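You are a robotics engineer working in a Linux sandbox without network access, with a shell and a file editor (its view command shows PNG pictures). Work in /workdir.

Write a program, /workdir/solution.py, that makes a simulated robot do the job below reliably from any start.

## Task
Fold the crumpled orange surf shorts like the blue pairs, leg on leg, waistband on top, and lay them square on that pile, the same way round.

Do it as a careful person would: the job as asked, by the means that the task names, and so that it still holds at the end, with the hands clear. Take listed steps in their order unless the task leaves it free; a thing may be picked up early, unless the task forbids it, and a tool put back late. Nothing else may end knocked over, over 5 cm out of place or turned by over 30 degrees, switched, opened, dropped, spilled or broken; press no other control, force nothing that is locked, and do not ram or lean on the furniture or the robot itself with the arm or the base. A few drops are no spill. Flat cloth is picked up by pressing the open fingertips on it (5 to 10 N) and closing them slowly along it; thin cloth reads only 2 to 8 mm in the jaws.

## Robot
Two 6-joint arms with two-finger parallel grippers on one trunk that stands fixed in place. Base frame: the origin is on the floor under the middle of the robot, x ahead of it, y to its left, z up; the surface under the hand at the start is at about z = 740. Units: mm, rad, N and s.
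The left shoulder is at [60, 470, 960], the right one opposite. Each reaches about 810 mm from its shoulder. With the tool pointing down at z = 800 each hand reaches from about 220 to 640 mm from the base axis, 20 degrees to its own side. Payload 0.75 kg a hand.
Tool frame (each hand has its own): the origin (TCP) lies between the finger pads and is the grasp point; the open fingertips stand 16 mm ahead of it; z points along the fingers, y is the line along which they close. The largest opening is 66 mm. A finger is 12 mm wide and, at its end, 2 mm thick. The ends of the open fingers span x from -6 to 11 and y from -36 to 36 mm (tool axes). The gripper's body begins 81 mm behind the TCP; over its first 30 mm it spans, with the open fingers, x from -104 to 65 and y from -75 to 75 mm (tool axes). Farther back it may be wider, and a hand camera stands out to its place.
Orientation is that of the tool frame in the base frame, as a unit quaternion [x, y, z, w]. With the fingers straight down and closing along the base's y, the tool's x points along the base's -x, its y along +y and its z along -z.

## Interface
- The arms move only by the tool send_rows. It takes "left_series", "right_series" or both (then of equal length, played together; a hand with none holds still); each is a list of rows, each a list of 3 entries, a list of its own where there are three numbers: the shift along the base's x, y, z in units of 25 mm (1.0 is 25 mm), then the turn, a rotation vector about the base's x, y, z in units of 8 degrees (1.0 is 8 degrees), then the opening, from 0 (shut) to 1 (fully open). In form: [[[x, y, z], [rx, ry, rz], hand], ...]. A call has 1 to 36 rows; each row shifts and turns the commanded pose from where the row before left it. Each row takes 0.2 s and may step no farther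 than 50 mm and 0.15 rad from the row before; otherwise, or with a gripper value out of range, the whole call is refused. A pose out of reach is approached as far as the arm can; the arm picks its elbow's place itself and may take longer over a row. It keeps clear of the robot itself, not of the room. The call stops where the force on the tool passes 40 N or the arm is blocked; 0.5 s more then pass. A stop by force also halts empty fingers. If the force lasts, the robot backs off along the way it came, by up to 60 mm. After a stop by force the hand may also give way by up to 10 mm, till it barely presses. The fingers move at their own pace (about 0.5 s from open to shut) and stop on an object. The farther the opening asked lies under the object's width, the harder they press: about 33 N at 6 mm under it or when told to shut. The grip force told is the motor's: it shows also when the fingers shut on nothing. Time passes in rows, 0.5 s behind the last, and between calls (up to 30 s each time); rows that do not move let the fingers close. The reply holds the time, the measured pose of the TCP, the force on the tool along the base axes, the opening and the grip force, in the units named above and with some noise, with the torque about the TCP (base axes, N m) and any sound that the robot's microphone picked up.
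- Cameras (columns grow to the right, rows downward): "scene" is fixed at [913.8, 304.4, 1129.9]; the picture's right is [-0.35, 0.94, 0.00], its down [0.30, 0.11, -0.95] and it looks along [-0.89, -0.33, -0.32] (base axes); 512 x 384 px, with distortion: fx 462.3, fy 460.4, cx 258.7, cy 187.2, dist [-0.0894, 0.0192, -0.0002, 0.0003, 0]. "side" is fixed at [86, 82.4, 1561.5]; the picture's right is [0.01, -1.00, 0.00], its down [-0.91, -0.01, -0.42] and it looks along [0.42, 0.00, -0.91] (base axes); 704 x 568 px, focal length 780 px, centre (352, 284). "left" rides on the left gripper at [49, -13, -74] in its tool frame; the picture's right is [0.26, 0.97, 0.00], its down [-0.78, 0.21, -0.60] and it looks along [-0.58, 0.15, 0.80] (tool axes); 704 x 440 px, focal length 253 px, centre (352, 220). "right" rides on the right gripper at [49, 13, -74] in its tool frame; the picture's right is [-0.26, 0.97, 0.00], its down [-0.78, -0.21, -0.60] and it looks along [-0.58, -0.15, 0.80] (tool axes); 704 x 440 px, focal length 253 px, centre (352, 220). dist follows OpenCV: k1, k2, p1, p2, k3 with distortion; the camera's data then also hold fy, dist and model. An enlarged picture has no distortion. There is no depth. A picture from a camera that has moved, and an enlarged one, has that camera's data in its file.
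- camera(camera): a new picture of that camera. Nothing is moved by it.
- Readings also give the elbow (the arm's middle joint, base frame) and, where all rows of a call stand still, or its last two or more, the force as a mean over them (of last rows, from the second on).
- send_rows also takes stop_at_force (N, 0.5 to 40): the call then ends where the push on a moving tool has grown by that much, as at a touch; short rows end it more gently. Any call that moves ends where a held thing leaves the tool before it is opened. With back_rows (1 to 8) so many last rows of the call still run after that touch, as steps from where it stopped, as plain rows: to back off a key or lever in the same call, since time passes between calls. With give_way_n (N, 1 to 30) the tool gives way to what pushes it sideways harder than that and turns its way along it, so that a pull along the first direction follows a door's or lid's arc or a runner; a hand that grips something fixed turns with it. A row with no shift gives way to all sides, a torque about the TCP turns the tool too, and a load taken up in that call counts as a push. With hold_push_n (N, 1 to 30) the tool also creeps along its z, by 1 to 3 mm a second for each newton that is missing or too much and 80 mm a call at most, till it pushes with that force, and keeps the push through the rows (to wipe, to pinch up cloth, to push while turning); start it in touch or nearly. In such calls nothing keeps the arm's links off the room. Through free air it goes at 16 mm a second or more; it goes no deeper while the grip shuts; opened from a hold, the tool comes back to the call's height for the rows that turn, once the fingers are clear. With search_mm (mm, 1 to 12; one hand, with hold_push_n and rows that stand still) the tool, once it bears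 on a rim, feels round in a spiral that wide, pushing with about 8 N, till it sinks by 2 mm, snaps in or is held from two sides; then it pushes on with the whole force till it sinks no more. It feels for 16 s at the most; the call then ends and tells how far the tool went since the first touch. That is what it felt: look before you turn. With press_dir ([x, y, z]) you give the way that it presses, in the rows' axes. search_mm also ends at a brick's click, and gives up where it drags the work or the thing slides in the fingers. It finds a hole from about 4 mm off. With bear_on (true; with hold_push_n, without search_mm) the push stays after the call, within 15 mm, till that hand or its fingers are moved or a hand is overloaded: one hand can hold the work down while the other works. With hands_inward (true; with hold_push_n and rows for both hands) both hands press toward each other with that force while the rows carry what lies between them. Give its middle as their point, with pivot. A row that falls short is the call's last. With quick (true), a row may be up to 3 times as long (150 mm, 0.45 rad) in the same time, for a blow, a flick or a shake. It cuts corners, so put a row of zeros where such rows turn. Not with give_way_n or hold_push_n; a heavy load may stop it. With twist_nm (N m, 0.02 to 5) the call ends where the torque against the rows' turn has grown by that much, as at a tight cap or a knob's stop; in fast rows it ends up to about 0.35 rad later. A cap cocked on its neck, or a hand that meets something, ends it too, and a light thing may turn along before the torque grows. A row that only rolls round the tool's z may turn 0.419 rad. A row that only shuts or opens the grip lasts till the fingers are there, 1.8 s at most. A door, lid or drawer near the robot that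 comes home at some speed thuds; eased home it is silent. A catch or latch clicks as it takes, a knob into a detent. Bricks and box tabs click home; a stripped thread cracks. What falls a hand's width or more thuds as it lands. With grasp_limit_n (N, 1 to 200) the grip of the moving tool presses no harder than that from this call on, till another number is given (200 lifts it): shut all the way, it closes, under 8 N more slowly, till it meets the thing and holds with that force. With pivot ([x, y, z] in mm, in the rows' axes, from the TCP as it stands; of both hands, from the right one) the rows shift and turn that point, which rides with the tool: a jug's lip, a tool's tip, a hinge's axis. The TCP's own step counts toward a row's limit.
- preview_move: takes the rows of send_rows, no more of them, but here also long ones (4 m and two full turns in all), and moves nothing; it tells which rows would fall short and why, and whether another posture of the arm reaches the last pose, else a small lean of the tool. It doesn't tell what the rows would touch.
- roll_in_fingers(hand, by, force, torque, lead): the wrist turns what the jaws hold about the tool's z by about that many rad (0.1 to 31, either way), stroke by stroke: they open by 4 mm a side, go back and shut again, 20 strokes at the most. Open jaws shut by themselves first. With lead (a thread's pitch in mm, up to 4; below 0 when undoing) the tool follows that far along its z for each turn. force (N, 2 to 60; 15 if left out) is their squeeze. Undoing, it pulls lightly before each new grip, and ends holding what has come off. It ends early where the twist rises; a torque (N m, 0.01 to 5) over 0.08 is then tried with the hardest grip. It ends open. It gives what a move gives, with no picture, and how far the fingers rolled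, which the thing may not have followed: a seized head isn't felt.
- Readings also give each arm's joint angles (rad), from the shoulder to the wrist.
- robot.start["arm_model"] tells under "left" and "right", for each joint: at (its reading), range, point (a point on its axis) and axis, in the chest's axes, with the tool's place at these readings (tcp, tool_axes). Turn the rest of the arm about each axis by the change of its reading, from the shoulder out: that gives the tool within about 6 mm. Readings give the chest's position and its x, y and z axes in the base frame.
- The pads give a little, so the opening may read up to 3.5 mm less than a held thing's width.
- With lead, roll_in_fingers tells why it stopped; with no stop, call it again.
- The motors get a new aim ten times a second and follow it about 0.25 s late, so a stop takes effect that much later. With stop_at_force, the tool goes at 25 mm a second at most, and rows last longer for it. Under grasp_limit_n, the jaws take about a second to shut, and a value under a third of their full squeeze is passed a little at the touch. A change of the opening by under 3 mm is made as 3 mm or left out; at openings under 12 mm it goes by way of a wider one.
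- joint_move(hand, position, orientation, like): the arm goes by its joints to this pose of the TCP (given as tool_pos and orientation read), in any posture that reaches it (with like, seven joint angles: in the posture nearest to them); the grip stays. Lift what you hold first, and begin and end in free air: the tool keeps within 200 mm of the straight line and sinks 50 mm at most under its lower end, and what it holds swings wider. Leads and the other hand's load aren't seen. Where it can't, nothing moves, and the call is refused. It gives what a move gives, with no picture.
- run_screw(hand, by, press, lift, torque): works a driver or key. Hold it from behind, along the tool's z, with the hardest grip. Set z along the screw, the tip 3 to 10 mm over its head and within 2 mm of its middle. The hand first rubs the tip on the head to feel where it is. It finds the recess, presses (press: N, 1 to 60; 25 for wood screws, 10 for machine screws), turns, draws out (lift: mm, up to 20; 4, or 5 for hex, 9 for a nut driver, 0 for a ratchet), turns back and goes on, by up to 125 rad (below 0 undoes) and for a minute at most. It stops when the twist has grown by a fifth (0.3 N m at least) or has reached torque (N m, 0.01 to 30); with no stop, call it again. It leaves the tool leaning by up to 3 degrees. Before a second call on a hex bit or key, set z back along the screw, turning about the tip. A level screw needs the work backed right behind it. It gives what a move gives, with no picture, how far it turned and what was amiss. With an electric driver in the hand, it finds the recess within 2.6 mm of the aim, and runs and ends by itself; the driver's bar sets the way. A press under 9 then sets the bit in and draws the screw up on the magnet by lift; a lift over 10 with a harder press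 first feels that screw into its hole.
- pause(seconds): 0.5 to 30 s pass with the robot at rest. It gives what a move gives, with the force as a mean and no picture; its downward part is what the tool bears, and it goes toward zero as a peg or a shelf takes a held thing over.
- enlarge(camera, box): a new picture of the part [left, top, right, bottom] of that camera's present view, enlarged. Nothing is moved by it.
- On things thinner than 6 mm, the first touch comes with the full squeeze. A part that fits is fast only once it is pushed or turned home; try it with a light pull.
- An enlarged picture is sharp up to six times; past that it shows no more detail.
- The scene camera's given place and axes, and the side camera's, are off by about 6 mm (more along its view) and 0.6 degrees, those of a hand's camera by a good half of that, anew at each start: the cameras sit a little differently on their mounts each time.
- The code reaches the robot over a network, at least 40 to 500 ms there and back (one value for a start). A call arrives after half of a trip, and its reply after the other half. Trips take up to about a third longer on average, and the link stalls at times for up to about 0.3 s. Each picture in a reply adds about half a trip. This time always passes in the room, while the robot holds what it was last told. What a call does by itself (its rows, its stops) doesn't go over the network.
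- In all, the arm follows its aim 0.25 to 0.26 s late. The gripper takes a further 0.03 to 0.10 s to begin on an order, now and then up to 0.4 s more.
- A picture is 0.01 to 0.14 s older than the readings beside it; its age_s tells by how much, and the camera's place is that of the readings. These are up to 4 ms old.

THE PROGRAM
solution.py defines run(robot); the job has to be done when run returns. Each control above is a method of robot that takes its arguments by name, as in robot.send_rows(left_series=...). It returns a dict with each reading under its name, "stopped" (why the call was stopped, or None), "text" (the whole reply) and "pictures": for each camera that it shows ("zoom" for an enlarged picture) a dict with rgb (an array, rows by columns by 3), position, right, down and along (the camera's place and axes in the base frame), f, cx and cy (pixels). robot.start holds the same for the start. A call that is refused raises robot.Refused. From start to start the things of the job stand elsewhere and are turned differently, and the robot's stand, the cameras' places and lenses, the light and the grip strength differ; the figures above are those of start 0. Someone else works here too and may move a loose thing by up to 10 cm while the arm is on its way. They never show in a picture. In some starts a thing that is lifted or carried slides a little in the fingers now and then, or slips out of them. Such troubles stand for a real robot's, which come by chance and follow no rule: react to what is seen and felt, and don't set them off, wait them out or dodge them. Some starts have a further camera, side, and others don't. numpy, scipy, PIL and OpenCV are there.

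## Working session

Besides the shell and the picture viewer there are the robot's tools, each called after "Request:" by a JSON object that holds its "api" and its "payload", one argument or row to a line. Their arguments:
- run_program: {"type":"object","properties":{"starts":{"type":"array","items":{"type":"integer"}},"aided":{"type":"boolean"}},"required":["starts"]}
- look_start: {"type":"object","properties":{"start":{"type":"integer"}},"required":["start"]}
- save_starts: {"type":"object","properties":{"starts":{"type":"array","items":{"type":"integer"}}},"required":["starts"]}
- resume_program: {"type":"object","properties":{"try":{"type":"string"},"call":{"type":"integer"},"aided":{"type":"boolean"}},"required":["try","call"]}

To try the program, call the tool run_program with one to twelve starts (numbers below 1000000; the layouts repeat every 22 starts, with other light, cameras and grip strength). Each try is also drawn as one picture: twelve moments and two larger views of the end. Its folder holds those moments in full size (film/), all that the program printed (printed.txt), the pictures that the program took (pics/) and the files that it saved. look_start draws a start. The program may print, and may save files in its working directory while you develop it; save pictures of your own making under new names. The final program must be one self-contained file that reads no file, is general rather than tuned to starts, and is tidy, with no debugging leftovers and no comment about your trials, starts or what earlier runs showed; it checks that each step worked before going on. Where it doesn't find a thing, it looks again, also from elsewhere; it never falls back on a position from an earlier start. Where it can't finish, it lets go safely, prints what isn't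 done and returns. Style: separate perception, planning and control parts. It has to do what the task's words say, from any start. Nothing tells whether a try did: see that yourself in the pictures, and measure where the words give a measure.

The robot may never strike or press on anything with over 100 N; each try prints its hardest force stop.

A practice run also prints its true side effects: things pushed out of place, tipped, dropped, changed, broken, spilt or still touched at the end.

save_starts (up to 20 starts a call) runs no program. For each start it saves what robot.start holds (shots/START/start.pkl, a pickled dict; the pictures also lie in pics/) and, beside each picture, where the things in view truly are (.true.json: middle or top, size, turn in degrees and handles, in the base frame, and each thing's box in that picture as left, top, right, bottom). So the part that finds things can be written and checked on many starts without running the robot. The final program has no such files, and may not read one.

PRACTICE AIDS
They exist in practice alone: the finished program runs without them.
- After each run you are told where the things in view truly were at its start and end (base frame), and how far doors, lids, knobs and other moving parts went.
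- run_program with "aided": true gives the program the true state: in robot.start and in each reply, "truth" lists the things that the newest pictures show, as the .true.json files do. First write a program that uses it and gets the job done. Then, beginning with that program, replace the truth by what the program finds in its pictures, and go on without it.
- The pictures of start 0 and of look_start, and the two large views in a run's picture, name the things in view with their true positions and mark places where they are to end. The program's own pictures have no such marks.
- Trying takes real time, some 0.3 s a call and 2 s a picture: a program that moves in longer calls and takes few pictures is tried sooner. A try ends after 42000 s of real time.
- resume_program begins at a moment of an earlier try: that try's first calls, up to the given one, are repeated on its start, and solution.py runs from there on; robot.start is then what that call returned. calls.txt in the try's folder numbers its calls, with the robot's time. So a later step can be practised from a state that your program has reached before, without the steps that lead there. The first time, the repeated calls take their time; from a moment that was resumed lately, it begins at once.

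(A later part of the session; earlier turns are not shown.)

View /workdir/tmp/a2.png

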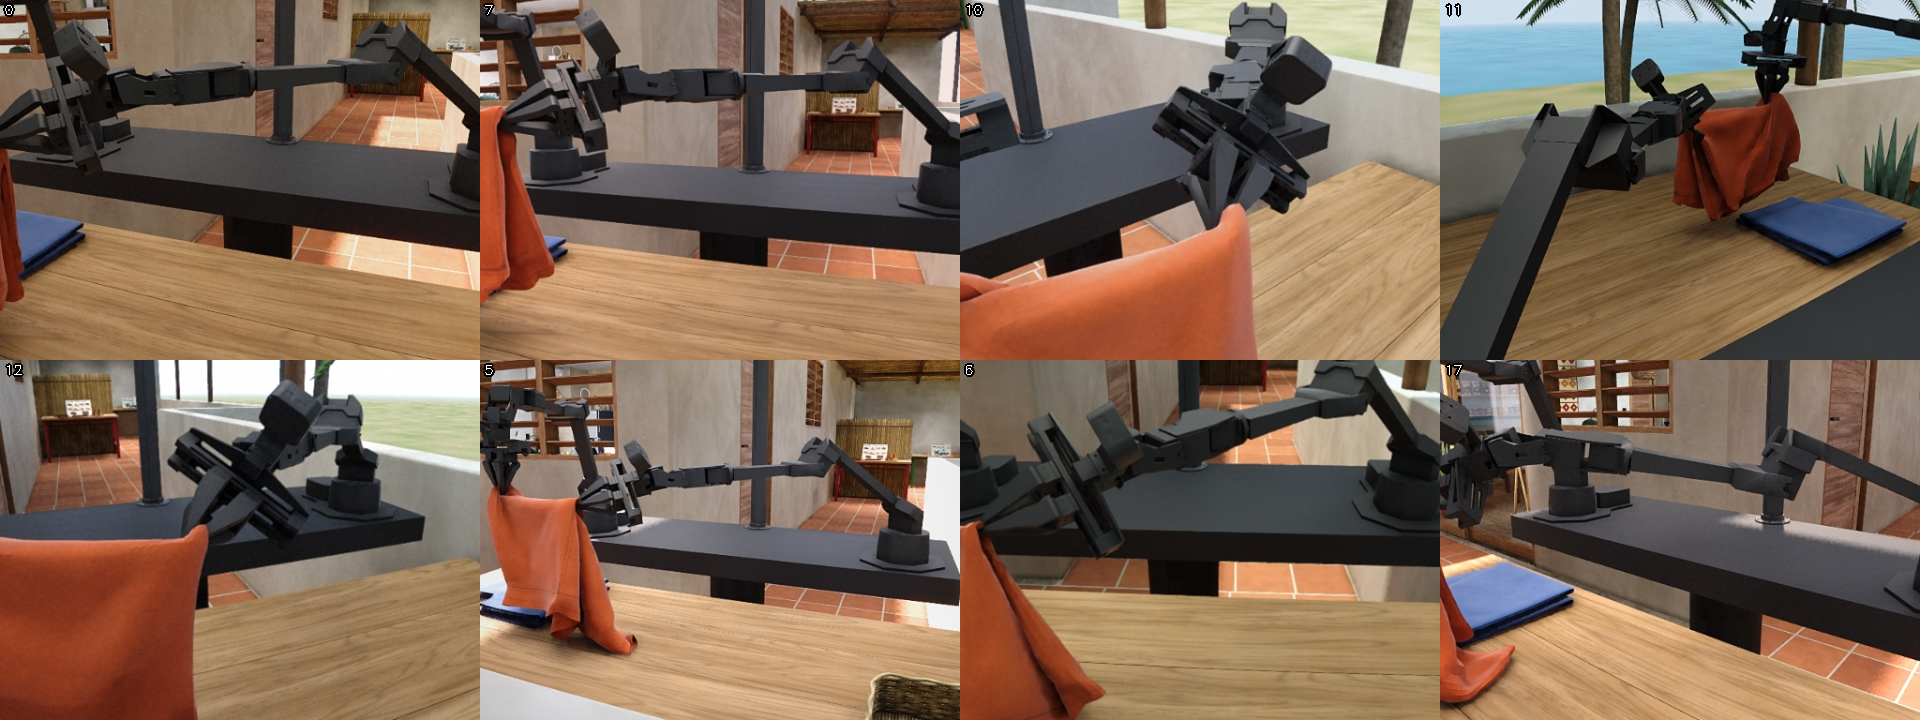

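```bash
cd /workdir && ls && wc -l src/*.py exp/j5.py exp/dbg.py && cat src/a_base.py src/d_control.py
```

```text
dry.py
dry2.py
dry3.py
dry4.py
endv.py
exp
lastside.py
lg.py
lg2.py
mk.py
mk2.py
mont.py
pics
pk.py
rs.py
runs
seq.py
shots
solution.py
src
start0
tmp
tools.py
   53 src/a_base.py
  241 src/b_perception.py
  148 src/c_planning.py
  137 src/d_control.py
  158 exp/j5.py
   55 exp/dbg.py
  792 total
"""Fold the orange surf shorts leg on leg, then across, and lay them on the blue pile.

1. The left hand takes the middle of the waistband and the right hand both inner hems. Lifted
   so, the shorts fall leg on leg, and they are drawn out flat on the table.
2. Both hands take them across the hips, and lay them on the pile, legs first.
3. The right hand squares what the camera shows to be off the pile's edges.

Lengths are in mm and angles in degrees, in the base frame.
"""
import re
from dataclasses import dataclass, field, replace
from typing import Callable

import cv2
import numpy as np
from scipy.spatial.transform import Rotation

LEFT, RIGHT = "left", "right"
HANDS = (LEFT, RIGHT)
SHOULDER = {LEFT: np.array([60.0, 470, 960]), RIGHT: np.array([60.0, -470, 960])}
TABLE = 740.0
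TIP = 16.0  # from the TCP to the fingertips
WRIST = 215.7  # from the wrist to the fingertips
UP = np.array([0.0, 0, 1])


class Failed(Exception):
    """A step did not work; the message says what is not done."""


def heading(angle):
    return np.array([np.cos(np.radians(angle)), np.sin(np.radians(angle)), 0.0])


def axes_at(turn):
    """Ahead and to the left, for a thing that is turned by that much."""
    return np.array([heading(turn), heading(turn + 90)])


def angle_of(vector):
    return float(np.degrees(np.arctan2(vector[1], vector[0])))


def wrap(angle, centre=0.0):
    return (angle - centre + 180) % 360 - 180 + centre


def at_height(point, z):
    return np.array([point[0], point[1], z], float)


def flat_distance(a, b):
    return float(np.hypot(a[0] - b[0], a[1] - b[1]))


# ------------------------------------------------------------------------------- control


class Arms:
    """Moves the hands through poses and keeps track of where they are commanded to be."""

    def __init__(self, robot):
        self.robot = robot
        self.reading = robot.start
        self.aim = {hand: pose_from_reading(robot.start, Pose(hand, UP, 0.0)) for hand in HANDS}
        self.mount = {hand: np.zeros(3) for hand in HANDS}
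        self.table_edge = -np.inf

    def opening(self, hand):
        return self.reading[hand + "_opening"]

    def tip(self, hand):
        return pose_from_reading(self.reading, self.aim[hand]).tip

    def picture(self, hand):
        return self.robot.camera(camera=hand)["pictures"][hand]

    def look(self, hand, turn=np.eye(3)):
        return View(self.picture(hand), self.mount[hand], turn, self.table_edge)

    def move(self, *legs, quick=False):
        """Each leg is a least number of rows and the poses at its end. False if it was stopped."""
        legs = list(legs)
        for _ in range(len(legs) + 2):
            steps, owners = self._plan(legs, 2 if quick else 1)
            ended = self._play(steps, quick)
            if ended is None:
                return True
            stop = self.reading["stopped"]
            if stop and "left the tool" not in stop:
                return False
            legs = legs[owners[ended] + (not stop):]
            if not legs:
                return True
        return False

    def _plan(self, legs, pace):
        now = {pose.hand: self.aim[pose.hand] for leg in legs for pose in leg[1:]}
        steps, owners = {hand: [] for hand in now}, []
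        for number, (count, *poses) in enumerate(legs):
            ends = {**now, **{pose.hand: pose.in_reach(FULL_STRETCH) for pose in poses}}
            for hand, more in steps_between(now, ends, count, pace).items():
                steps[hand] += more
            owners += [number] * len(more)
            now = {hand: steps[hand][-1][0] for hand in now}
        return steps, owners

    def _play(self, steps, quick):
        """Sends the steps; returns the one at which the robot ended early, or None."""
        for first in range(0, len(next(iter(steps.values()))), 36):
            part = {hand: some[first:first + 36] for hand, some in steps.items()}
            series = {hand + "_series": [row for _, row in some] for hand, some in part.items()}
            self.reading = self.robot.send_rows(quick=quick, **series)
            notes = [str(note) for name, note in self.reading.items()
                     if note and (name == "stopped" or "out of reach" in name)]
            if notes:
                number = re.search(r"row (\d+)", " ".join(notes))
                row = min([int(number.group(1)) if number else 1] + [len(s) for s in part.values()]) - 1
                for hand, some in part.items():
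                    self.aim[hand] = pose_from_reading(self.reading, some[row][0])
                return first + row
            self.aim.update({hand: some[-1][0] for hand, some in part.items()})
        return None

    def lowest(self, hand):
        """The height of the lower fingertip, as read."""
        pose = pose_from_reading(self.reading, self.aim[hand])
        return pose.tip[2] - self.opening(hand) / 2 * abs(pose.axes[2, 1])

    def feel_table(self, pose):
        """Steps down from the pose till the hand stays behind; the height that it reads there."""
        self.move((3, pose))
        heights = [self.lowest(pose.hand)]
        for step in range(1, 10):
            self.move((1, pose.moved(-7 * step * UP)))
            heights.append(self.lowest(pose.hand))
            if heights[-2] - heights[-1] < 3 and heights[-1] < TABLE + 20:
                NOTE['touch'] = heights
                return (heights[-2] + heights[-1]) / 2
        return None

    def creep(self, poses, lag=np.zeros(3)):
        """Through the poses and exactly to the last; returns how far the aim has to lead."""
        for pose in poses[:-1]:
            self.move((2, pose.moved(lag)))
            lag = lag + np.clip(pose.tip - self.tip(pose.hand), -7, 7)
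        for _ in range(8):
            self.move((2, poses[-1].moved(lag)))
            error = poses[-1].tip - self.tip(poses[-1].hand)
            off = np.abs(error) > [2.2, 3, 1.6]
            if not off.any():
                break
            lag = lag + off * np.sign(error) * np.clip(np.abs(error), 3, 8)
        return lag

    def home_in(self, hand, mark, guess, turn, height=130):
        """Goes over a landmark and looks, until it is seen where it was expected."""
        for _ in range(5):
            self.move((1, Pose(hand, at_height(guess, mark.z + height) + [25, 0, 0], 0)), quick=True)
            seen = mark.close_up(self.look(hand), guess, turn)
            if seen is None or flat_distance(seen, guess) < 20:
                return seen
            guess = seen
        return None

    def close_in(self, grasps, heights=(95, 42)):
        """Comes down to the grasps in stages and corrects them by what the hands' cameras see."""
        safe = [g.hover(heights[0] + 50) for g in grasps]
        self.move((1, *safe), (1, *[g.hover(heights[0]) for g in grasps]), quick=True)
        stage = 0
        for _ in range(5):
            better = [g.correct(self.look(g.pose.hand)) for g in grasps]
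            if any(g is None for g in better):
                return None
            change = max(flat_distance(a.pose.tip, b.pose.tip) for a, b in zip(grasps, better))
            grasps = better
            if stage == 1 and change < 12:
                return grasps
            stage = 0 if change > 50 else 1
            self.move((1, *[g.hover(heights[stage] + 45) for g in grasps]),
                      (2, *[g.hover(heights[stage]) for g in grasps]))
        return None

    def pinch(self, grasps):
        """From a hover: down, and slowly shut. What the arms trail by is made up for."""
        grasps = [replace(g, pose=g.pose.moved(np.clip(
            self.aim[g.pose.hand].tip - self.tip(g.pose.hand), -8, 8) * [1, 1, 0])) for g in grasps]
        shutting = [(0.25, 2), (0.5, 0), (0.75, 2), (1, 0), (1, 2), (1, 6)]
        return self.move((2, *[g.hover(12) for g in grasps]), (2, *[g.pose for g in grasps]),
                         *[(1, *[g.closing(*stage) for g in grasps]) for stage in shutting])
```

```bash
cd /workdir && cat exp/j5.py exp/dbg.py mk2.py
```

```text
def offset(point, turn, ahead, left, z):
    return at_height(point + ahead * heading(turn) + left * heading(turn + 90), z)

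def spatula(point, turn, lean, opening):
    """The left hand with its lower fingertip at the point."""
    up = np.cos(np.radians(lean)) * heading(turn - 90) + np.sin(np.radians(lean)) * UP
    return Pose(LEFT, point + 33 * opening * up, turn, opening=opening).leaning(turn - 90, lean)

def waist_tip(view, guess, turn):
    seen = WAIST_TIP.close_up(view, guess, turn); rim = rim_near(view, orange, seen, 70); side = heading(turn + 90)
    return seen + (12 - (seen - farthest(rim, turn + 90)) @ side) * side

def hems_grasp(tip, turn):
    pose = Pose(RIGHT, offset(tip, turn, 25, 2, 733), turn + 15)
    rake = np.zeros(3)
    lv = pose.level()
    if np.hypot(lv.out, lv.across) <= V['lvl'] and abs(lv.yaw - pose.yaw) < 1: pose = lv
    else:
        pose = pose.moved(heading(turn + 105) * V['rake'][0]).in_reach()
        slope = abs(pose.axes[2, 1]); rake = heading(turn + 105) * V['rake'][1] * min(1, slope / .3) - 31 * slope * UP
        pose = pose.but(out=pose.moved(rake).in_reach().out).moved((33 * slope + 1) * UP)
    def correct(view):
        seen = HEM_TIPS.close_up(view, tip, turn); NOTE['hems'] = seen
        return None if seen is None else hems_grasp(seen, turn)
    return Grasp(pose, slanted(pose), rake, correct)

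def edge_point(view, guess, facing):
    """Where the cloth's edge crosses the line through the guess along that heading."""
    rim = rim_near(view, orange, guess, 75)
    if rim is None: return None
    rim = rim[np.abs((rim - guess) @ heading(facing + 90)) < 10]
    return None if not len(rim) else guess + ((rim - guess) @ heading(facing)).max() * heading(facing)

def centre_grasp(edge):
    pose = Pose(LEFT, at_height(edge + [12, 0, 0], 731), 90, opening=.7).level()
    def correct(view):
        seen = edge_point(view, edge, 180); NOTE['C'] = seen
        return None if seen is None else centre_grasp(seen)
    return Grasp(pose, slanted(pose), correct=correct)

def hip_grasp(edge):
    pose = Pose(RIGHT, at_height(edge - [22, 0, 0], 731), 92).level(); out = heading(pose.yaw - 90)
    pose = pose.but(tip=at_height(edge - 22 * out, 731))
    def correct(view):
        seen = edge_point(view, edge, 0); NOTE['H'] = seen
        return None if seen is None else hip_grasp(seen)
    return Grasp(pose, slanted(pose), -24 * out, correct)

TABLE_VIEW = Pose(LEFT, np.array([250., 400, 1200]), -25).pointing_at(np.array([290., 60, 760]))
def pile_view(pile):
    return Pose(RIGHT, pile.place(-95, 158, 1200), 15).pointing_at(pile.place(25, 118, 760))

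class Job:
    def __init__(s, robot): s.arms = Arms(robot); s.robot = robot
    def survey(s):
        a = s.arms; guess = Pile(np.array([295., -220, 764]), np.array([573., -220, 770]))
        a.move((1, TABLE_VIEW, pile_view(guess)), quick=True)
        pics = {h: a.picture(h) for h in HANDS}
        for h in HANDS: a.mount[h] = mount_shift(h, [pics[h], s.robot.start['pictures'][h]])
        s.first = pics[LEFT]; s.view = View(pics[LEFT], a.mount[LEFT]); s.heap = find_heap(s.view, np.array([450., 110, 0]))
        pile = find_pile(View(pics[RIGHT], a.mount[RIGHT]), guess.place(139, 158, 0)); found = []
        for mark, g in ((PILE_NEAR, pile.near), (PILE_FAR, pile.far)):
            found.append(a.home_in(RIGHT, mark, a.home_in(RIGHT, mark, g, 0), 0, 55))
        s.pile = Pile(*found); a.table_edge = s.pile.near[0] - 60; s.over = pile_view(s.pile); a.move((1, s.over), quick=True); v = a.look(RIGHT); pile = find_pile(v, s.pile.place(139, 158, 0))
        s.pile_turn = v.turn_onto([pile.near, pile.far], found); CHECK_PILE(s, pile)
    def draw_nearer(s):
        a = s.arms; h = s.heap; found = [a.home_in(LEFT, HEM_TIPS, h.hems, h.turn)]; print('' if found[0] is not None else 'NO HEMS', end=''); found.append(a.home_in(LEFT, WAIST_TIP, h.waist + found[0] - h.hems, h.turn))
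        s.table_turn = s.view.turn_onto([h.hems, h.waist], found); s.view = View(s.first, a.mount[LEFT], s.table_turn, a.table_edge); h = s.heap = Heap(found[1], found[0]); s.turn0 = s.table_turn
        if flat_distance(h.hems, SHOULDER[RIGHT]) < 622: return
        x = np.clip(h.hems[0], 300, 325); goal = np.array([x, -470 + np.sqrt(560 ** 2 - (x - 60) ** 2), h.hems[2]]); shift = goal - h.hems
        px, py, z = V['drag']; p = Pose(LEFT, offset(h.hems, h.turn, px - 283, py - 86, z), 90).level(); q = p.moved(shift).level(); n = int(np.linalg.norm(shift) / 20) + 1
        t0 = DBG['spy'].tr; a.move((1, p.moved(130 * UP)), quick=True)
        a.move((2, p.moved(50 * UP)), (4, p), (n, q), (1, q.moved(4 * UP)), (3, q.moved(90 * UP))); a.move((1, TABLE_VIEW), quick=True)
        s.view = a.look(LEFT, s.table_turn); s.heap = find_heap(s.view, offset(goal, h.turn, 160, 40, 0)); TRUTH('side' if 'side' in s.robot.start['pictures'] else 'scene')
        t1 = DBG['spy'].tr; inv0, a0 = heap_frame(t0); inv1, a1 = heap_frame(t1); pts = lambda t: t['own_corners'] + [t['neck']]
        print('drag', I(shift[:2]), 'moved', I((np.array(t1['neck']) - t0['neck'])[:2]), 'turn %.0f' % (a1 - a0), 'warp', ', '.join(I(inv1(q) - inv0(p)) for p, q in zip(pts(t0), pts(t1))), end='; '); DBG['t0'] = t1
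    def take_waist(s, w, turn):
        a = s.arms; dx, depth, h = V['neck']; tip = offset(w, turn, 3, -19, 773)
        at = lambda d, z, op=1: spatula(offset(tip, turn, dx, -d, z), turn, 55, op)
        a.move((1, at(-45, 835)), quick=True); a.move((3, at(-32, 782))); view = a.look(LEFT)
        first = tip; tip = find_band_corner(view, tip, turn, 35)
        z0 = a.feel_table(at(-32, 757)); print('touch', ' '.join('%.1f' % z for z in NOTE['touch']), end='; ')
        tip = find_band_corner(view, at_height(tip, z0 + BAND_HEIGHT), turn, 25); z = z0 + h; t0 = a.reading['time']
        lag = a.creep([at(-30, z - 14), at(-24, z - 7), at(-18, z - 3), at(-12, z)])
        second = tip; tip = find_band_corner(a.look(LEFT), tip, turn, 15); print('nose', I((second - first)[:2]), ',', I((tip - second)[:2]), end='; ')
        lag = a.creep([at(-6, z)], lag); print('lag', I(lag), 'dt %.0f' % (a.reading['time'] - t0), end='; ')
        for d in (depth, depth + 9):
            a.move((2, at(d / 2, z).moved(lag)), (2, at(d, z + 2).moved(lag))); got = (a.tip(LEFT) - at(d, z).tip); a.picture(LEFT)
            a.move((2, at(d, z + 7, .4).moved(lag)), (2, at(d, z + 13, 0).moved(lag)), (1, at(d, z + 14, 0).moved(lag))); print('| d', d, '(' + I(got) + ')', a.opening(LEFT), end=' '); a.picture(LEFT)
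            if a.opening(LEFT) > 1.2 or d > depth: break
            a.move((2, at(d, z + 2).moved(lag)))
    def leg_on_leg(s):
        s.draw_nearer()
        a = s.arms; h = s.heap
        w = a.home_in(LEFT, WAIST_TIP, h.waist, h.turn); NOTE['waist'] = w
        G = a.close_in([hems_grasp(h.hems, h.turn)]); h = Heap(w, NOTE['hems']); CHECK_HEAP(s, [0] + G)
        s.take_waist(w, h.turn)
        a.pinch(G); SAY('shut')
        x0 = s.pile.near[0] + 20; yr = max(-200, s.pile.near[1] - 5); l, r = a.aim[LEFT], a.aim[RIGHT]; over = 25 * (yr < s.pile.near[1] + 30); y = yr + V['span'] / 2
        def at(x, z, yaw, lean, span=V['span']):
            p, q = both_hands(np.array([x0 + x, y, z]), 90, span, Pose(LEFT, UP, yaw), Pose(RIGHT, UP, 85)); return p.leaning(-90, lean), q.moved(over * UP)
        a.move((4, l.moved(90 * UP), r.moved(110 * UP)), (1, *at(250, 1150, -90, 45, 400)), (3, *at(340, 1090, -90, 45)), (3, *at(313, 990, -90, 45)), (7, *at(73, 815, -70, 45)), (4, *at(0, 760, -45, 45))); SAY('held')
        l, r = a.aim[LEFT], a.aim[RIGHT]
        a.move((1, l.moved(4 * UP, opening=.35), r.moved(2 * UP, opening=.6)), (2, l.moved([0, 25, 15], opening=.35), r.moved(8 * UP, opening=.6)), (2, l.moved([0, 60, 80], opening=.35), r.moved(90 * UP, opening=.6)))
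        a.move((1, TABLE_VIEW, Pose(RIGHT, np.array([330., -330, 980]), 60)), quick=True)
        return outline(a.look(LEFT, s.table_turn), orange, np.array([x0 + 100, y, 752]), 150)
    def take_across(s, rim):
        a = s.arms; x0 = rim[:, 0].min(); top = rim[(rim[:, 0] > x0 + 50) & (rim[:, 0] < x0 + 140), 1].max(); k = top - V['u']
        cut = rim[np.abs(rim[:, 1] - k) < 8, 0]; C, H = np.array([cut.min(), k, 750]), np.array([cut.max(), k, 750]); CHECK_HALF(s, top, C, H)
        G = a.close_in([centre_grasp(C), hip_grasp(H)]); print('CH', NOTE['C'][0].round(), NOTE['H'][0].round(), end='; ')
        a.pinch(G); SAY('shut'); return NOTE['H'][0] - NOTE['C'][0]
    def lay(s, width):
        a = s.arms; d = width - V['d']; l, r = a.aim[LEFT], a.aim[RIGHT]; m = (l.tip + r.tip) / 2; yr = r.yaw - 90; t = s.pile.turn; d0 = flat_distance(l.tip, r.tip)
        def hands(mid, phi, out=0, d=d): return both_hands(mid, phi, d, Pose(LEFT, UP, phi - 90), Pose(RIGHT, UP, yr + phi - 90, out))
        def at(along, z, psi):
            c = s.pile.place(along, 14, z)
            while not Pose(LEFT, c, 0).reachable(): c = c + [0, 2, 0]
            return hands(c - d / 2 * heading(90 + t + psi), 90 + t + psi, 10)
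        prof = [(2, 230, 1000, -8), (5, 130, 890, -8), (4, 62, 818, -4), (2, 38, 798, 0)]
        a.move((5, *hands(at_height(m, 890), 180, d=d0)), (4, *hands(at_height(m + [10, -10, 0], 1065), 172, d=d0)), (8, *at(315, 1062, -5)), (2, *at(305, 1035, -8))); SAY('hang'); TRUTH(); print('dist %.0f/%.0f' % (flat_distance(a.tip(LEFT), a.tip(RIGHT)), d), end='; ')
        a.move(*[(n, *at(x, z, psi)) for n, x, z, psi in prof]); SAY('down')
        l, r = a.aim[LEFT], a.aim[RIGHT]; print('c', I(s.pile.measure(l.tip)), 'h', I(s.pile.measure(r.tip)), end='; ')
        h = r.but(tip=s.pile.place(38, max(250, s.pile.measure(r.tip)[1] + 5), 792)); l = l.but(out=0)
        a.move((2, l.moved([0, 3, 0], opening=.35)), (2, l.moved([-15, 45, 25], opening=.35)), (2, l.moved([-20, 130, 80], opening=.35), r), (3, h), (2, h.moved([0, -4, -4], opening=.5)), (2, h.moved([0, -20, 60], opening=.5)))
        a.move((1, Pose(LEFT, np.array([330., 200, 1000]), 0, 20), s.over), quick=True)
    def packet(s):
        rim = outline(s.arms.look(RIGHT, s.pile_turn), orange, s.pile.place(120, 140, 782), 100); CHECK_PACKET(s, rim); return rim
    def tug(s, name, guess, facing, goal, swing=0):
        a = s.arms
        def grasp(p):
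            n = heading(facing); pose = Pose(RIGHT, at_height(p - 14 * n, V['tz']), facing + 90, opening=.7).level()
            def correct(view):
                if name == 'O': rim = rim_near(view, orange, at_height(guess, 783), 45); seen = None if rim is None else farthest(rim, facing)
                else: seen = edge_point(view, at_height(p, 783), facing)
                NOTE['tug'] = seen; return None if seen is None else grasp(seen)
            return Grasp(pose, slanted(pose), -12 * n, correct)
        G = a.close_in([grasp(guess)])
        if G is None: print('no', name, end='; '); return
        a.pinch(G); print('\n ', name, I(s.pile.measure(NOTE['tug'])), 'grip', a.opening(RIGHT), end=' '); p = a.aim[RIGHT]
        q = p.but(tip=at_height(goal - 24 * heading(facing + swing), 783), yaw=p.yaw + swing); n = int(flat_distance(p.tip, q.tip) / 15) + 2
        a.move((2, p.but(tip=at_height(p.tip, 800))), (n, q.moved(17 * UP)), (2, q)); print(a.opening(RIGHT), end=' ')
        a.move((2, q.moved(5 * heading(facing + swing), opening=.45)), (2, q.moved(25 * heading(facing + swing) + 50 * UP, opening=.45))); a.move((1, s.over), quick=True); s.packet()
    def correct(s):
        T = lambda: [np.array(q) for q in DBG['spy'].tr['own_corners'] + [DBG['spy'].tr['neck']]]; P = s.pile; t = P.turn
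        o = max(T()[:2], key=lambda q: q @ heading(-55)); s.tug('O', o, t - 55, P.place(195, 305, 0))
        for name, share, across in V['tugs']:
            c = T(); w = (c[2] + c[3]) / 2; n = c[4]; skew = wrap(angle_of(n - w) - 90 - t)
            s.tug(name, n + share * (w - n), t + skew, P.place(276, across, 0), -skew)

def run(robot):
    job = Job(SPY(robot)); DEBUG(job); job.survey(); rim = job.leg_on_leg()
    if not GOOD_HALF(): return
    job.lay(job.take_across(rim)); job.packet(); job.correct()

def variant_values(k):
    return dict(neck=([3, 9][k % 2], [14, 20][k // 2 % 2], [24, 28, 26][k // 4]), lvl=26, rake=(0, 14), u=240, span=[415, 430, 445][k % 3], d=[52, 40, 28][(k + k // 3) % 3], drag=(415, 100, 737), tz=763,
                tugs=[[('W', .85, 158), ('N', .15, 28)], [('M', .5, 93)]][(k + k // 2) % 2])

import json, time
np.set_printoptions(suppress=True, precision=0, linewidth=200)
NOTE = {}; V = {}; DBG = {}
I = lambda v: ' '.join('%.0f' % x for x in np.ravel(v))
class SPY:
    def __init__(s, robot):
        s.r = robot; s.start = robot.start; s.Refused = robot.Refused; s.f = open('log.jsonl', 'w'); s.tr = s.blue = None; s.n = 0; s.arms = None; DBG['spy'] = s; s.log('start', robot.start)
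    def log(s, tag, r):
        for t in r.get('truth', []):
            if t['name'].startswith('orange'): s.tr = t
            if 'blue' in t['name'] and t['centre'][2] > 758: s.blue = t
        d = {k: v for k, v in r.items() if k not in ('pictures', 'text', 'arm_model')}; d['tag'] = tag; d['call'] = s.n; s.n += 1
        if s.arms: d['aim'] = {h: [*p.tip, p.yaw, p.out, p.across, p.opening] for h, p in s.arms.aim.items()}
        s.f.write(json.dumps(d, default=lambda o: o.tolist()) + '\n'); s.f.flush(); return r
    def send_rows(s, **k):
        r = s.r.send_rows(**k); odd = [f'{a[:24]} {str(b)[:75]}' for a, b in r.items() if a.startswith('stopped in') or 'out of reach' in a]
        if odd: print(f'!{s.n} t={r["time"]}', *odd, end='; ')
        s.pending = r; return r
    def camera(s, camera): return s.log('cam ' + camera, s.r.camera(camera=camera))
    def enlarge(s, **k): return s.log('zoom', s.r.enlarge(**k))
def DEBUG(job):
    spy = DBG['spy']; spy.arms = job.arms; DBG['job'] = job; k = variant(spy); V.update(variant_values(k)); print('variant', k, end='; '); DBG['t0'] = spy.tr
    send = spy.send_rows
    def flush():
        if getattr(spy, 'pending', None): r, spy.pending = spy.pending, None; spy.log('move', r)
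    def wrapped(**k): flush(); return send(**k)
    spy.send_rows = wrapped; play = job.arms._play
    def played(*a): r = play(*a); flush(); return r
    job.arms._play = played
def SAY(tag): a = DBG['job'].arms; print(tag, a.reading['time'], [a.opening(h) for h in HANDS], end='; ')
def TRUTH(cam='scene'): DBG['spy'].camera(cam)
def heap_frame(t):
    a = np.array(np.array(t['own_corners'])[:, :2].tolist() + [t['neck'][:2]]) @ [1, 1j]; b = np.array([[492, 92], [467, 214], [479, 158], [531, 136], [446, 265]]) @ [1, 1j]
    r = ((a - a.mean()) * np.conj(b - b.mean())).sum(); r /= abs(r)
    def inv(p): z = (p[0] + 1j * p[1] - a.mean()) / r + b.mean(); return np.array([z.real, z.imag])
    return inv, np.degrees(np.angle(r))
def true_pile():
    b = DBG['spy'].blue; c = np.array(b['centre'], float); t = b['yaw'] + 90; n = c - 139 * heading(t) + 158.5 * heading(t + 90); return Pile(n, n + 278 * heading(t))
def CHECK_PILE(s, wide):
    if DBG['spy'].blue: p = true_pile(); print('pile err', I((s.pile.near - p.near)[:2]), ',', I((s.pile.far - p.far)[:2]), 'cam %.0f' % np.degrees(Rotation.from_matrix(s.pile_turn).magnitude()), end='; ')
def CHECK_HEAP(s, G):
    if DBG['t0']:
        inv, a = heap_frame(DBG['t0']); print('heap turn err %.0f wide' % (s.heap.turn - a), I(inv(s.heap.waist) - [428.5, 280]), ',', I(inv(s.heap.hems) - [283, 86]), 'close', I(inv(NOTE['waist']) - [428.5, 280]), ',', I(inv(NOTE['hems']) - [283, 86]), 'lean', I([G[1].pose.out, G[1].pose.across]), end='; ')
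def GOOD_HALF():
    TRUTH('side' if 'side' in DBG['spy'].start['pictures'] else 'scene'); t = DBG['spy'].tr
    if not t: return True
    c = np.array(t['own_corners']); dO, dW = np.linalg.norm(c[0] - c[1]), np.linalg.norm((c[2] - c[3])[:2]); print('dO %.0f dW %.0f' % (dO, dW), end='; '); return dO < 75 and dW < 75
def CHECK_HALF(s, top, C, H):
    t = DBG['spy'].tr; print('top err %.0f' % (top - t['neck'][1]) if t else '', 'CH', I([C[0], H[0], C[1]]), end='; ')
def CHECK_PACKET(s, rim):
    t = DBG['spy'].tr; m = s.pile.measure(rim); print('\nseen' if not DBG.get('seen') else 'seen', I([m[:, 0].min(), m[:, 0].max(), m[:, 1].min(), m[:, 1].max()]), end=' ')
    DBG['seen'] = 1
    if t:
        p = true_pile(); print('|', ', '.join(n + ' ' + I(p.measure(np.array(q))) for n, q in zip(['O0', 'O1', 'W2', 'W3', 'N'], t['own_corners'] + [t['neck']])), 'top %.0f' % t['top_z'], 't', s.arms.reading['time'], end='; ')
"""mk2.py job.py starts...: builds solution.py with the experiment wrapper"""
import sys,pickle,glob
src=''.join(open(f).read() for f in sorted(glob.glob('src/[a-d]_*.py'))+sys.argv[1].split(',')+['exp/dbg.py'])
keys=[pickle.load(open(f'shots/{i}/start.pkl','rb')) for i in sys.argv[2:]]
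src+=f"KEYS={[k['left_tool_pos']+k['right_tool_pos']+list(map(float,k['pictures']['scene']['position'])) for k in keys]}\ndef variant(robot): s=robot.start; return int(np.argmin(np.linalg.norm(np.array(KEYS)-(s['left_tool_pos']+s['right_tool_pos']+list(s['pictures']['scene']['position'])),axis=1)))\n"
open('solution.py','w').write(src)
```

```bash
cd /workdir && cat src/b_perception.py src/c_planning.py
```

```text
# ---------------------------------------------------------------------------- perception

# The open fingertips in the left camera's picture (the right one's is its mirror image): the
# corner's usual pixel, its depth, the outline around it and a pixel that closes the outline.
FINGERTIPS = (
    ((270, 146), 92.7, [(-28, 3), (0, 0), (-1, 24), (-14, 46)], (-70, 70)),
    ((436, 187), 103.0, [(28, 20), (0, 0), (-11, 20), (-7, 42)], (60, 90)),
)


class View:
    """A hand camera's picture. shift and turn put right where the camera is said to be; what
    shows nearer to the robot than x = edge is not on the table."""

    def __init__(self, picture, shift=np.zeros(3), turn=np.eye(3), edge=-np.inf):
        axes = np.array([picture[name] for name in ("right", "down", "along")], float)
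        self.rgb = np.asarray(picture["rgb"])
        self.position = np.array(picture["position"]) + shift @ axes
        self.axes = axes @ turn.T
        self.edge = edge
        self.focal = picture["f"]
        self.centre = np.array([picture["cx"], picture["cy"]]) - 0.5

    def pixels(self, points):
        local = (np.asarray(points) - self.position) @ self.axes.T
        return self.centre + self.focal * local[..., :2] / np.maximum(local[..., 2:], 1)

    def points(self, pixels, z):
        """Where the rays through these pixels meet the level z."""
        rays = np.c_[(pixels - self.centre) / self.focal, np.ones(len(pixels))] @ self.axes
        return self.position + rays * (z - self.position[2]) / np.minimum(rays[:, 2:], -0.05)

    def patches(self, colour, z):
        """Labels the patches of that colour on the table; the floor tiles are orange too."""
        mask = cv2.morphologyEx(colour(self.rgb).astype(np.uint8), cv2.MORPH_OPEN, np.ones((3, 3)))
        v, u = np.nonzero(mask)
        mask[v, u] = self.points(np.c_[u, v], z)[:, 0] > self.edge
        return cv2.connectedComponents(mask, connectivity=4)[1]

    def turn_onto(self, seen, true):
        """The turn of the camera that brings the points as seen onto their true places."""
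        rays = [np.asarray(points) - self.position for points in (true, seen)]
        rays = [ray / np.linalg.norm(ray, axis=1, keepdims=True) for ray in rays]
        return Rotation.align_vectors(*rays)[0].as_matrix()


def mount_shift(hand, pictures):
    """How far a hand's camera sits off its mount, in its own axes, told by the fingertips."""
    light = np.log(np.max([np.asarray(p["rgb"]).max(axis=2) for p in pictures], axis=0) + 25.0)
    light = light.astype(np.float32)[:, ::1 if hand == LEFT else -1]
    focal, centre = pictures[0]["f"], np.array([pictures[0]["cx"], pictures[0]["cy"]])
    rows, sides = [], []
    for (u, v), depth, line, closing in FINGERTIPS:
        inside, band = np.zeros((2, 121, 121), np.uint8)
        cv2.fillPoly(inside, [np.array(line + [closing]) + 60], 1)
        cv2.polylines(band, [np.array(line) + 60], False, 1, 6)
        bright, dark = band * (1 - inside), band * inside
        kernel = (bright / bright.sum() - dark / dark.sum()).astype(np.float32)
        score = cv2.matchTemplate(light[v - 88:v + 89, u - 88:u + 89].copy(), kernel, cv2.TM_CCORR)
        offset = np.array(np.unravel_index(score.argmax(), score.shape))[::-1] - 28
        slope = ((u, v) + offset - centre) / focal
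        rows += [[1, 0, -slope[0]], [0, 1, -slope[1]]]
        sides += list(-offset * depth / focal)
    shift = np.linalg.lstsq(np.array(rows), np.array(sides), rcond=None)[0]
    return shift * [1 if hand == LEFT else -1, 1, 1]


def channels(rgb):
    return np.moveaxis(cv2.GaussianBlur(rgb, (3, 3), 0).astype(np.float32) + 1, 2, 0)


def orange(rgb):
    """Pixels much redder than the wood; sunlit cloth, whose red is clipped, looks paler."""
    red, green, blue = channels(rgb)
    ratio = green / red
    wood = ratio[(ratio > 0.62) & (ratio < 0.95) & (red > 80) & (blue < 0.9 * green)]
    limit = 0.77 * (np.median(wood) if wood.size > 1000 else 0.75)
    return (ratio < limit + 0.1 * np.clip((red - 240) / 15, 0, 1)) & (red > 75)


def blue(rgb):
    red, green, blue_ = channels(rgb)
    return (blue_ > 1.45 * red) & (blue_ > 1.15 * green) & (blue_ > 45)


def outline(view, colour, around, radius):
    """The outline, at the height of `around`, of the patch of that colour that lies there."""
    labels = view.patches(colour, around[2])
    grid = np.mgrid[-1:1:41j, -1:1:41j, 0:0:1j].reshape(3, -1).T
    u, v = view.pixels(around + radius * grid[np.linalg.norm(grid, axis=1) < 1]).astype(int).T
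    within = (u >= 0) & (u < labels.shape[1]) & (v >= 0) & (v < labels.shape[0])
    votes = np.bincount(labels[v[within], u[within]], minlength=2)[1:]
    if votes.max() < 15:
        return None
    patch = (labels == 1 + votes.argmax()).astype(np.uint8)
    rim = max(cv2.findContours(patch, cv2.RETR_EXTERNAL, cv2.CHAIN_APPROX_NONE)[0], key=len)
    return view.points(rim[:, 0].astype(float), around[2])


def rim_near(view, colour, around, radius):
    """The part of that outline within the radius, or None."""
    rim = outline(view, colour, around, radius)
    if rim is None:
        return None
    rim = rim[np.linalg.norm(rim - around, axis=1) < radius]
    return rim if len(rim) > 15 else None


def corner(rim, first, second):
    """Where the outline's tangents that face these two headings meet."""
    normals = np.array([heading(first)[:2], heading(second)[:2]])
    return at_height(np.linalg.solve(normals, (rim[:, :2] @ normals.T).max(axis=0)), rim[0, 2])


def farthest(rim, angle):
    return rim[np.argmax(rim @ heading(angle))]


def area(rim):
    return cv2.contourArea(rim[:, :2].astype(np.float32))


@dataclass(frozen=True)
class Landmark:
    """A corner of a coloured thing: the headings that its two sides face, and its height."""

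    colour: Callable
    faces: tuple
    z: float

    def on(self, rim, turn):
        return corner(rim, self.faces[0] + turn, self.faces[1] + turn)

    def overall(self, view, around, radius, turn):
        rim = outline(view, self.colour, at_height(around, self.z), radius)
        return None if rim is None else self.on(rim, turn)

    def close_up(self, view, guess, turn):
        """The corner near the guess; the search follows it a little way."""
        seen = None
        for radius in (140, 70, 70):
            rim = rim_near(view, self.colour, at_height(guess, self.z), radius)
            if rim is not None:
                guess = seen = self.on(rim, turn)
        return seen


WAIST_TIP = Landmark(orange, (60, 120), 761)
HEM_TIPS = Landmark(orange, (160, 210), 751)
PILE_NEAR = Landmark(blue, (90, 180), 764)
PILE_FAR = Landmark(blue, (0, 90), 770)


@dataclass(frozen=True)
class Heap:
    """The crumpled shorts: the waistband points to the left and the hems to the robot."""

    waist: np.ndarray
    hems: np.ndarray

    @property
    def turn(self):
        return angle_of(self.waist - self.hems) - 53


def find_heap(view, around):
    rims = [outline(view, orange, at_height(around, mark.z), 200) for mark in (WAIST_TIP, HEM_TIPS)]
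    if any(rim is None for rim in rims) or not 30e3 < area(rims[0]) < 110e3:
        return None
    turn = 0.0
    for _ in range(4):
        heap = Heap(WAIST_TIP.on(rims[0], turn), HEM_TIPS.on(rims[1], turn))
        turn = heap.turn
    return heap


# The corner where the waistband is doubled over, seen from above in the heap's own axes: the
# fold, the tip and the band's upper edge; and some points around it that have to be cloth.
BAND_CORNER = np.array([(-22, -30), (-11, -15), (0, 0), (8, -2), (18, -9), (27, -23)], float)
BAND_CLOTH = np.array([(0, -5), (0, -15), (12, -15), (-8, -17), (-28, 5), (-15, 5)], float)
BAND_HEIGHT = 33.0


def find_band_corner(view, guess, turn, reach):
    """Fits that corner to the picture's edges, within reach of the guess and at its height."""
    margin, count = 80, 4 * reach + 1  # in cells of half a millimetre
    steps = np.arange(-2 * reach - margin, 2 * reach + margin + 1) / 2
    places = guess + np.stack(np.meshgrid(steps, steps, indexing="ij"), -1) @ axes_at(turn)
    plan = cv2.remap(view.rgb, view.pixels(places).astype(np.float32), None, cv2.INTER_LINEAR,
                     borderMode=cv2.BORDER_REPLICATE)
    light = cv2.GaussianBlur(np.log(plan + 20.0), (0, 0), 1.2)
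    slope = np.stack(np.gradient(light, axis=(0, 1)), -1)

    def mean_at(values, points):
        cells = np.round(2 * points + margin).astype(int)
        return np.mean([values[i:i + count, j:j + count] for i, j in cells], axis=0)

    score = 0.0
    for a, b in zip(BAND_CORNER, BAND_CORNER[1:]):
        normal = np.array([a[1] - b[1], b[0] - a[0]]) / flat_distance(a, b)
        contrast = np.minimum(np.linalg.norm(slope @ normal, axis=2), 0.08)
        score += flat_distance(a, b) * mean_at(contrast, np.linspace(a, b, 15))
    score *= mean_at(orange(plan), BAND_CLOTH) ** 2
    i, j = np.unravel_index(score.argmax(), score.shape)
    return places[i + margin, j + margin] if score.max() > 3 else None


@dataclass(frozen=True)
class Pile:
    """The pile by the two ends of its left edge, the leg-on-leg fold."""

    near: np.ndarray
    far: np.ndarray

    @property
    def turn(self):
        return angle_of(self.far - self.near)

    @property
    def length(self):
        return flat_distance(self.near, self.far)

    def place(self, along, across, z):
        """The point that far along the left edge and that far to the right of it."""
        return at_height(self.near + along * heading(self.turn) + across * heading(self.turn - 90), z)

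    def measure(self, points):
        return (points - self.near) @ np.array([heading(self.turn), heading(self.turn - 90)]).T


def find_pile(view, around):
    rims = [outline(view, blue, at_height(around, mark.z), 220) for mark in (PILE_NEAR, PILE_FAR)]
    if any(rim is None for rim in rims) or area(rims[0]) < 35e3:
        return None
    turn = 0.0
    for _ in range(4):
        pile = Pile(PILE_NEAR.on(rims[0], turn), PILE_FAR.on(rims[1], turn))
        turn = pile.turn
    return pile


# ------------------------------------------------------------------------------ planning

STRETCH = 586.0  # from the shoulder to the wrist, a little short of the arm's end
FULL_STRETCH = 594.0
LEAST_BEND = 10.0  # of the wrist; when it is straight, the forearm spins


@dataclass(frozen=True)
class Pose:
    """A hand's fingertips. At yaw 0 the fingers close along y. They lean from straight down
    by `out` away from the shoulder and by `across` to the left of that."""

    hand: str
    tip: np.ndarray
    yaw: float
    out: float = 0.0
    across: float = 0.0
    opening: float = 1.0

    @property
    def bearing(self):
        return angle_of(self.tip - SHOULDER[self.hand])

    @property
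    def axes(self):
        lean = self.out * heading(self.bearing - 90) + self.across * heading(self.bearing)
        turn = Rotation.from_rotvec(np.radians(lean)) * Rotation.from_rotvec(np.radians(self.yaw * UP))
        return turn.as_matrix() * [-1, 1, -1]

    def but(self, **changes):
        return replace(self, **changes)

    def moved(self, shift, **changes):
        return replace(self, tip=self.tip + shift, **changes)

    def leaning(self, toward, by):
        out, across, _ = by * heading(toward - self.bearing)
        return self.but(out=out, across=across)

    def pointing_at(self, point):
        way = point - self.tip
        return self.leaning(angle_of(way), np.degrees(np.arctan2(np.hypot(*way[:2]), -way[2])))

    def wrist(self, out):
        """How far out from the shoulder and how far above it the wrist is at that lean."""
        x, y, z = self.tip - SHOULDER[self.hand]
        lean = np.radians(np.hypot(out, self.across))
        per_degree = np.radians(1) * np.sinc(lean / np.pi) * WRIST
        r = np.hypot(np.hypot(x, y) - per_degree * out, per_degree * self.across)
        return r, z + WRIST * np.cos(lean)

    def stretch(self, out):
        """The wrist's distance from the shoulder; low down, the shoulder's stop adds to it."""
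        r, z = self.wrist(out)
        return np.maximum(np.hypot(r, z), np.where(z < 60, np.hypot(r - 302.3, z - 46.8) + 296, 0))

    def in_reach(self, limit=STRETCH):
        """This pose, leaning out no more than the arm needs to get there."""
        if self.stretch(self.out) <= limit:
            return self
        outs = np.arange(self.out, 125, 0.25)
        stretches = self.stretch(outs)
        return self.but(out=outs[np.argmax(stretches <= max(limit, stretches.min() + 2))])

    def reachable(self):
        pose = self.in_reach(FULL_STRETCH)
        r, z = pose.wrist(pose.out)
        forearm = np.degrees(np.arctan2(z, r) - np.arccos(min(np.hypot(r, z) / 606, 1)))
        return pose.stretch(pose.out) <= FULL_STRETCH and forearm + 90 - pose.out >= LEAST_BEND

    def level(self):
        """This pose with both fingertips at one height; the yaw gives way to the reach."""
        off = wrap(2 * (self.yaw - self.bearing)) / 2
        for give in np.linspace(0, off, 12):
            for lean in range(0, 53, 2):
                pose = self.but(yaw=self.yaw - give).leaning(self.bearing + off - give, lean)
                if pose.stretch(pose.out) <= STRETCH:
                    return pose
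        return pose

    def toward(self, other, share):
        names = ("tip", "yaw", "out", "across", "opening")
        return self.but(**{name: (1 - share) * getattr(self, name) + share * getattr(other, name)
                           for name in names})


def pose_from_reading(reading, last):
    """The pose that the hand reads; the yaw's count of turns and the opening are from `last`."""
    axes = Rotation.from_quat(reading[last.hand + "_orientation"]).as_matrix()
    tip = np.array(reading[last.hand + "_tool_pos"]) + TIP * axes[:, 2]
    pose = last.but(tip=tip, yaw=0.0).pointing_at(tip + axes[:, 2])
    x, y, _ = pose.axes.T @ axes[:, 0]
    return pose.but(yaw=wrap(-np.degrees(np.arctan2(y, x)), last.yaw))


def row_between(start, end):
    a, b = start.axes, end.axes
    shift = end.tip - start.tip - TIP * (b[:, 2] - a[:, 2])
    turn = np.degrees(Rotation.from_matrix(b @ a.T).as_rotvec())
    return [(shift / 25).tolist(), (turn / 8).tolist(), float(np.clip(end.opening, 0, 1))]


def steps_between(starts, ends, count, pace):
    """At least `count` steps for each hand, none longer than `pace` plain rows."""
    while True:
        steps = {hand: [] for hand in starts}
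        longest = 0.0
        for hand, last in starts.items():
            limit = max(STRETCH, last.stretch(last.out), ends[hand].stretch(ends[hand].out)) + 0.01
            for i in range(1, count + 1):
                pose = starts[hand].toward(ends[hand], i / count).in_reach(limit)
                row = row_between(last, pose)
                longest = max(longest, np.linalg.norm(row[0]) / 1.98, np.linalg.norm(row[1]) / 1.06)
                steps[hand].append((pose, row))
                last = pose
        if longest <= pace:
            return steps
        count = max(count + 1, int(count * longest / pace))


@dataclass
class Grasp:
    """Where the fingers start to close, the way in to there, and how the hand shifts as they
    close. `correct` makes a better grasp from a close view, or None if it shows no cloth."""

    pose: Pose
    way_in: np.ndarray
    rake: np.ndarray = field(default_factory=lambda: np.zeros(3))
    correct: Callable = None

    def hover(self, height):
        return self.pose.moved(-self.way_in / abs(self.way_in[2]) * height).in_reach()

    def closing(self, share, rise=0.0):
        return self.pose.moved(self.rake * share + rise * UP, opening=self.pose.opening * (1 - share))


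def slanted(pose):
    """A way in along the fingers and a little sideways, which keeps the cloth in view."""
    return pose.axes[:, 2] + 0.3 * pose.axes[:, 0] - 0.3 * UP


def both_hands(middle, across, distance, left, right, tilt=0.0):
    """The two hands `distance` apart; `across` is the heading from the right to the left one."""
    half = distance / 2 * (heading(across) * np.cos(np.radians(tilt)) + UP * np.sin(np.radians(tilt)))
    return left.but(tip=middle + half, opening=0), right.but(tip=middle - half, opening=0)
```

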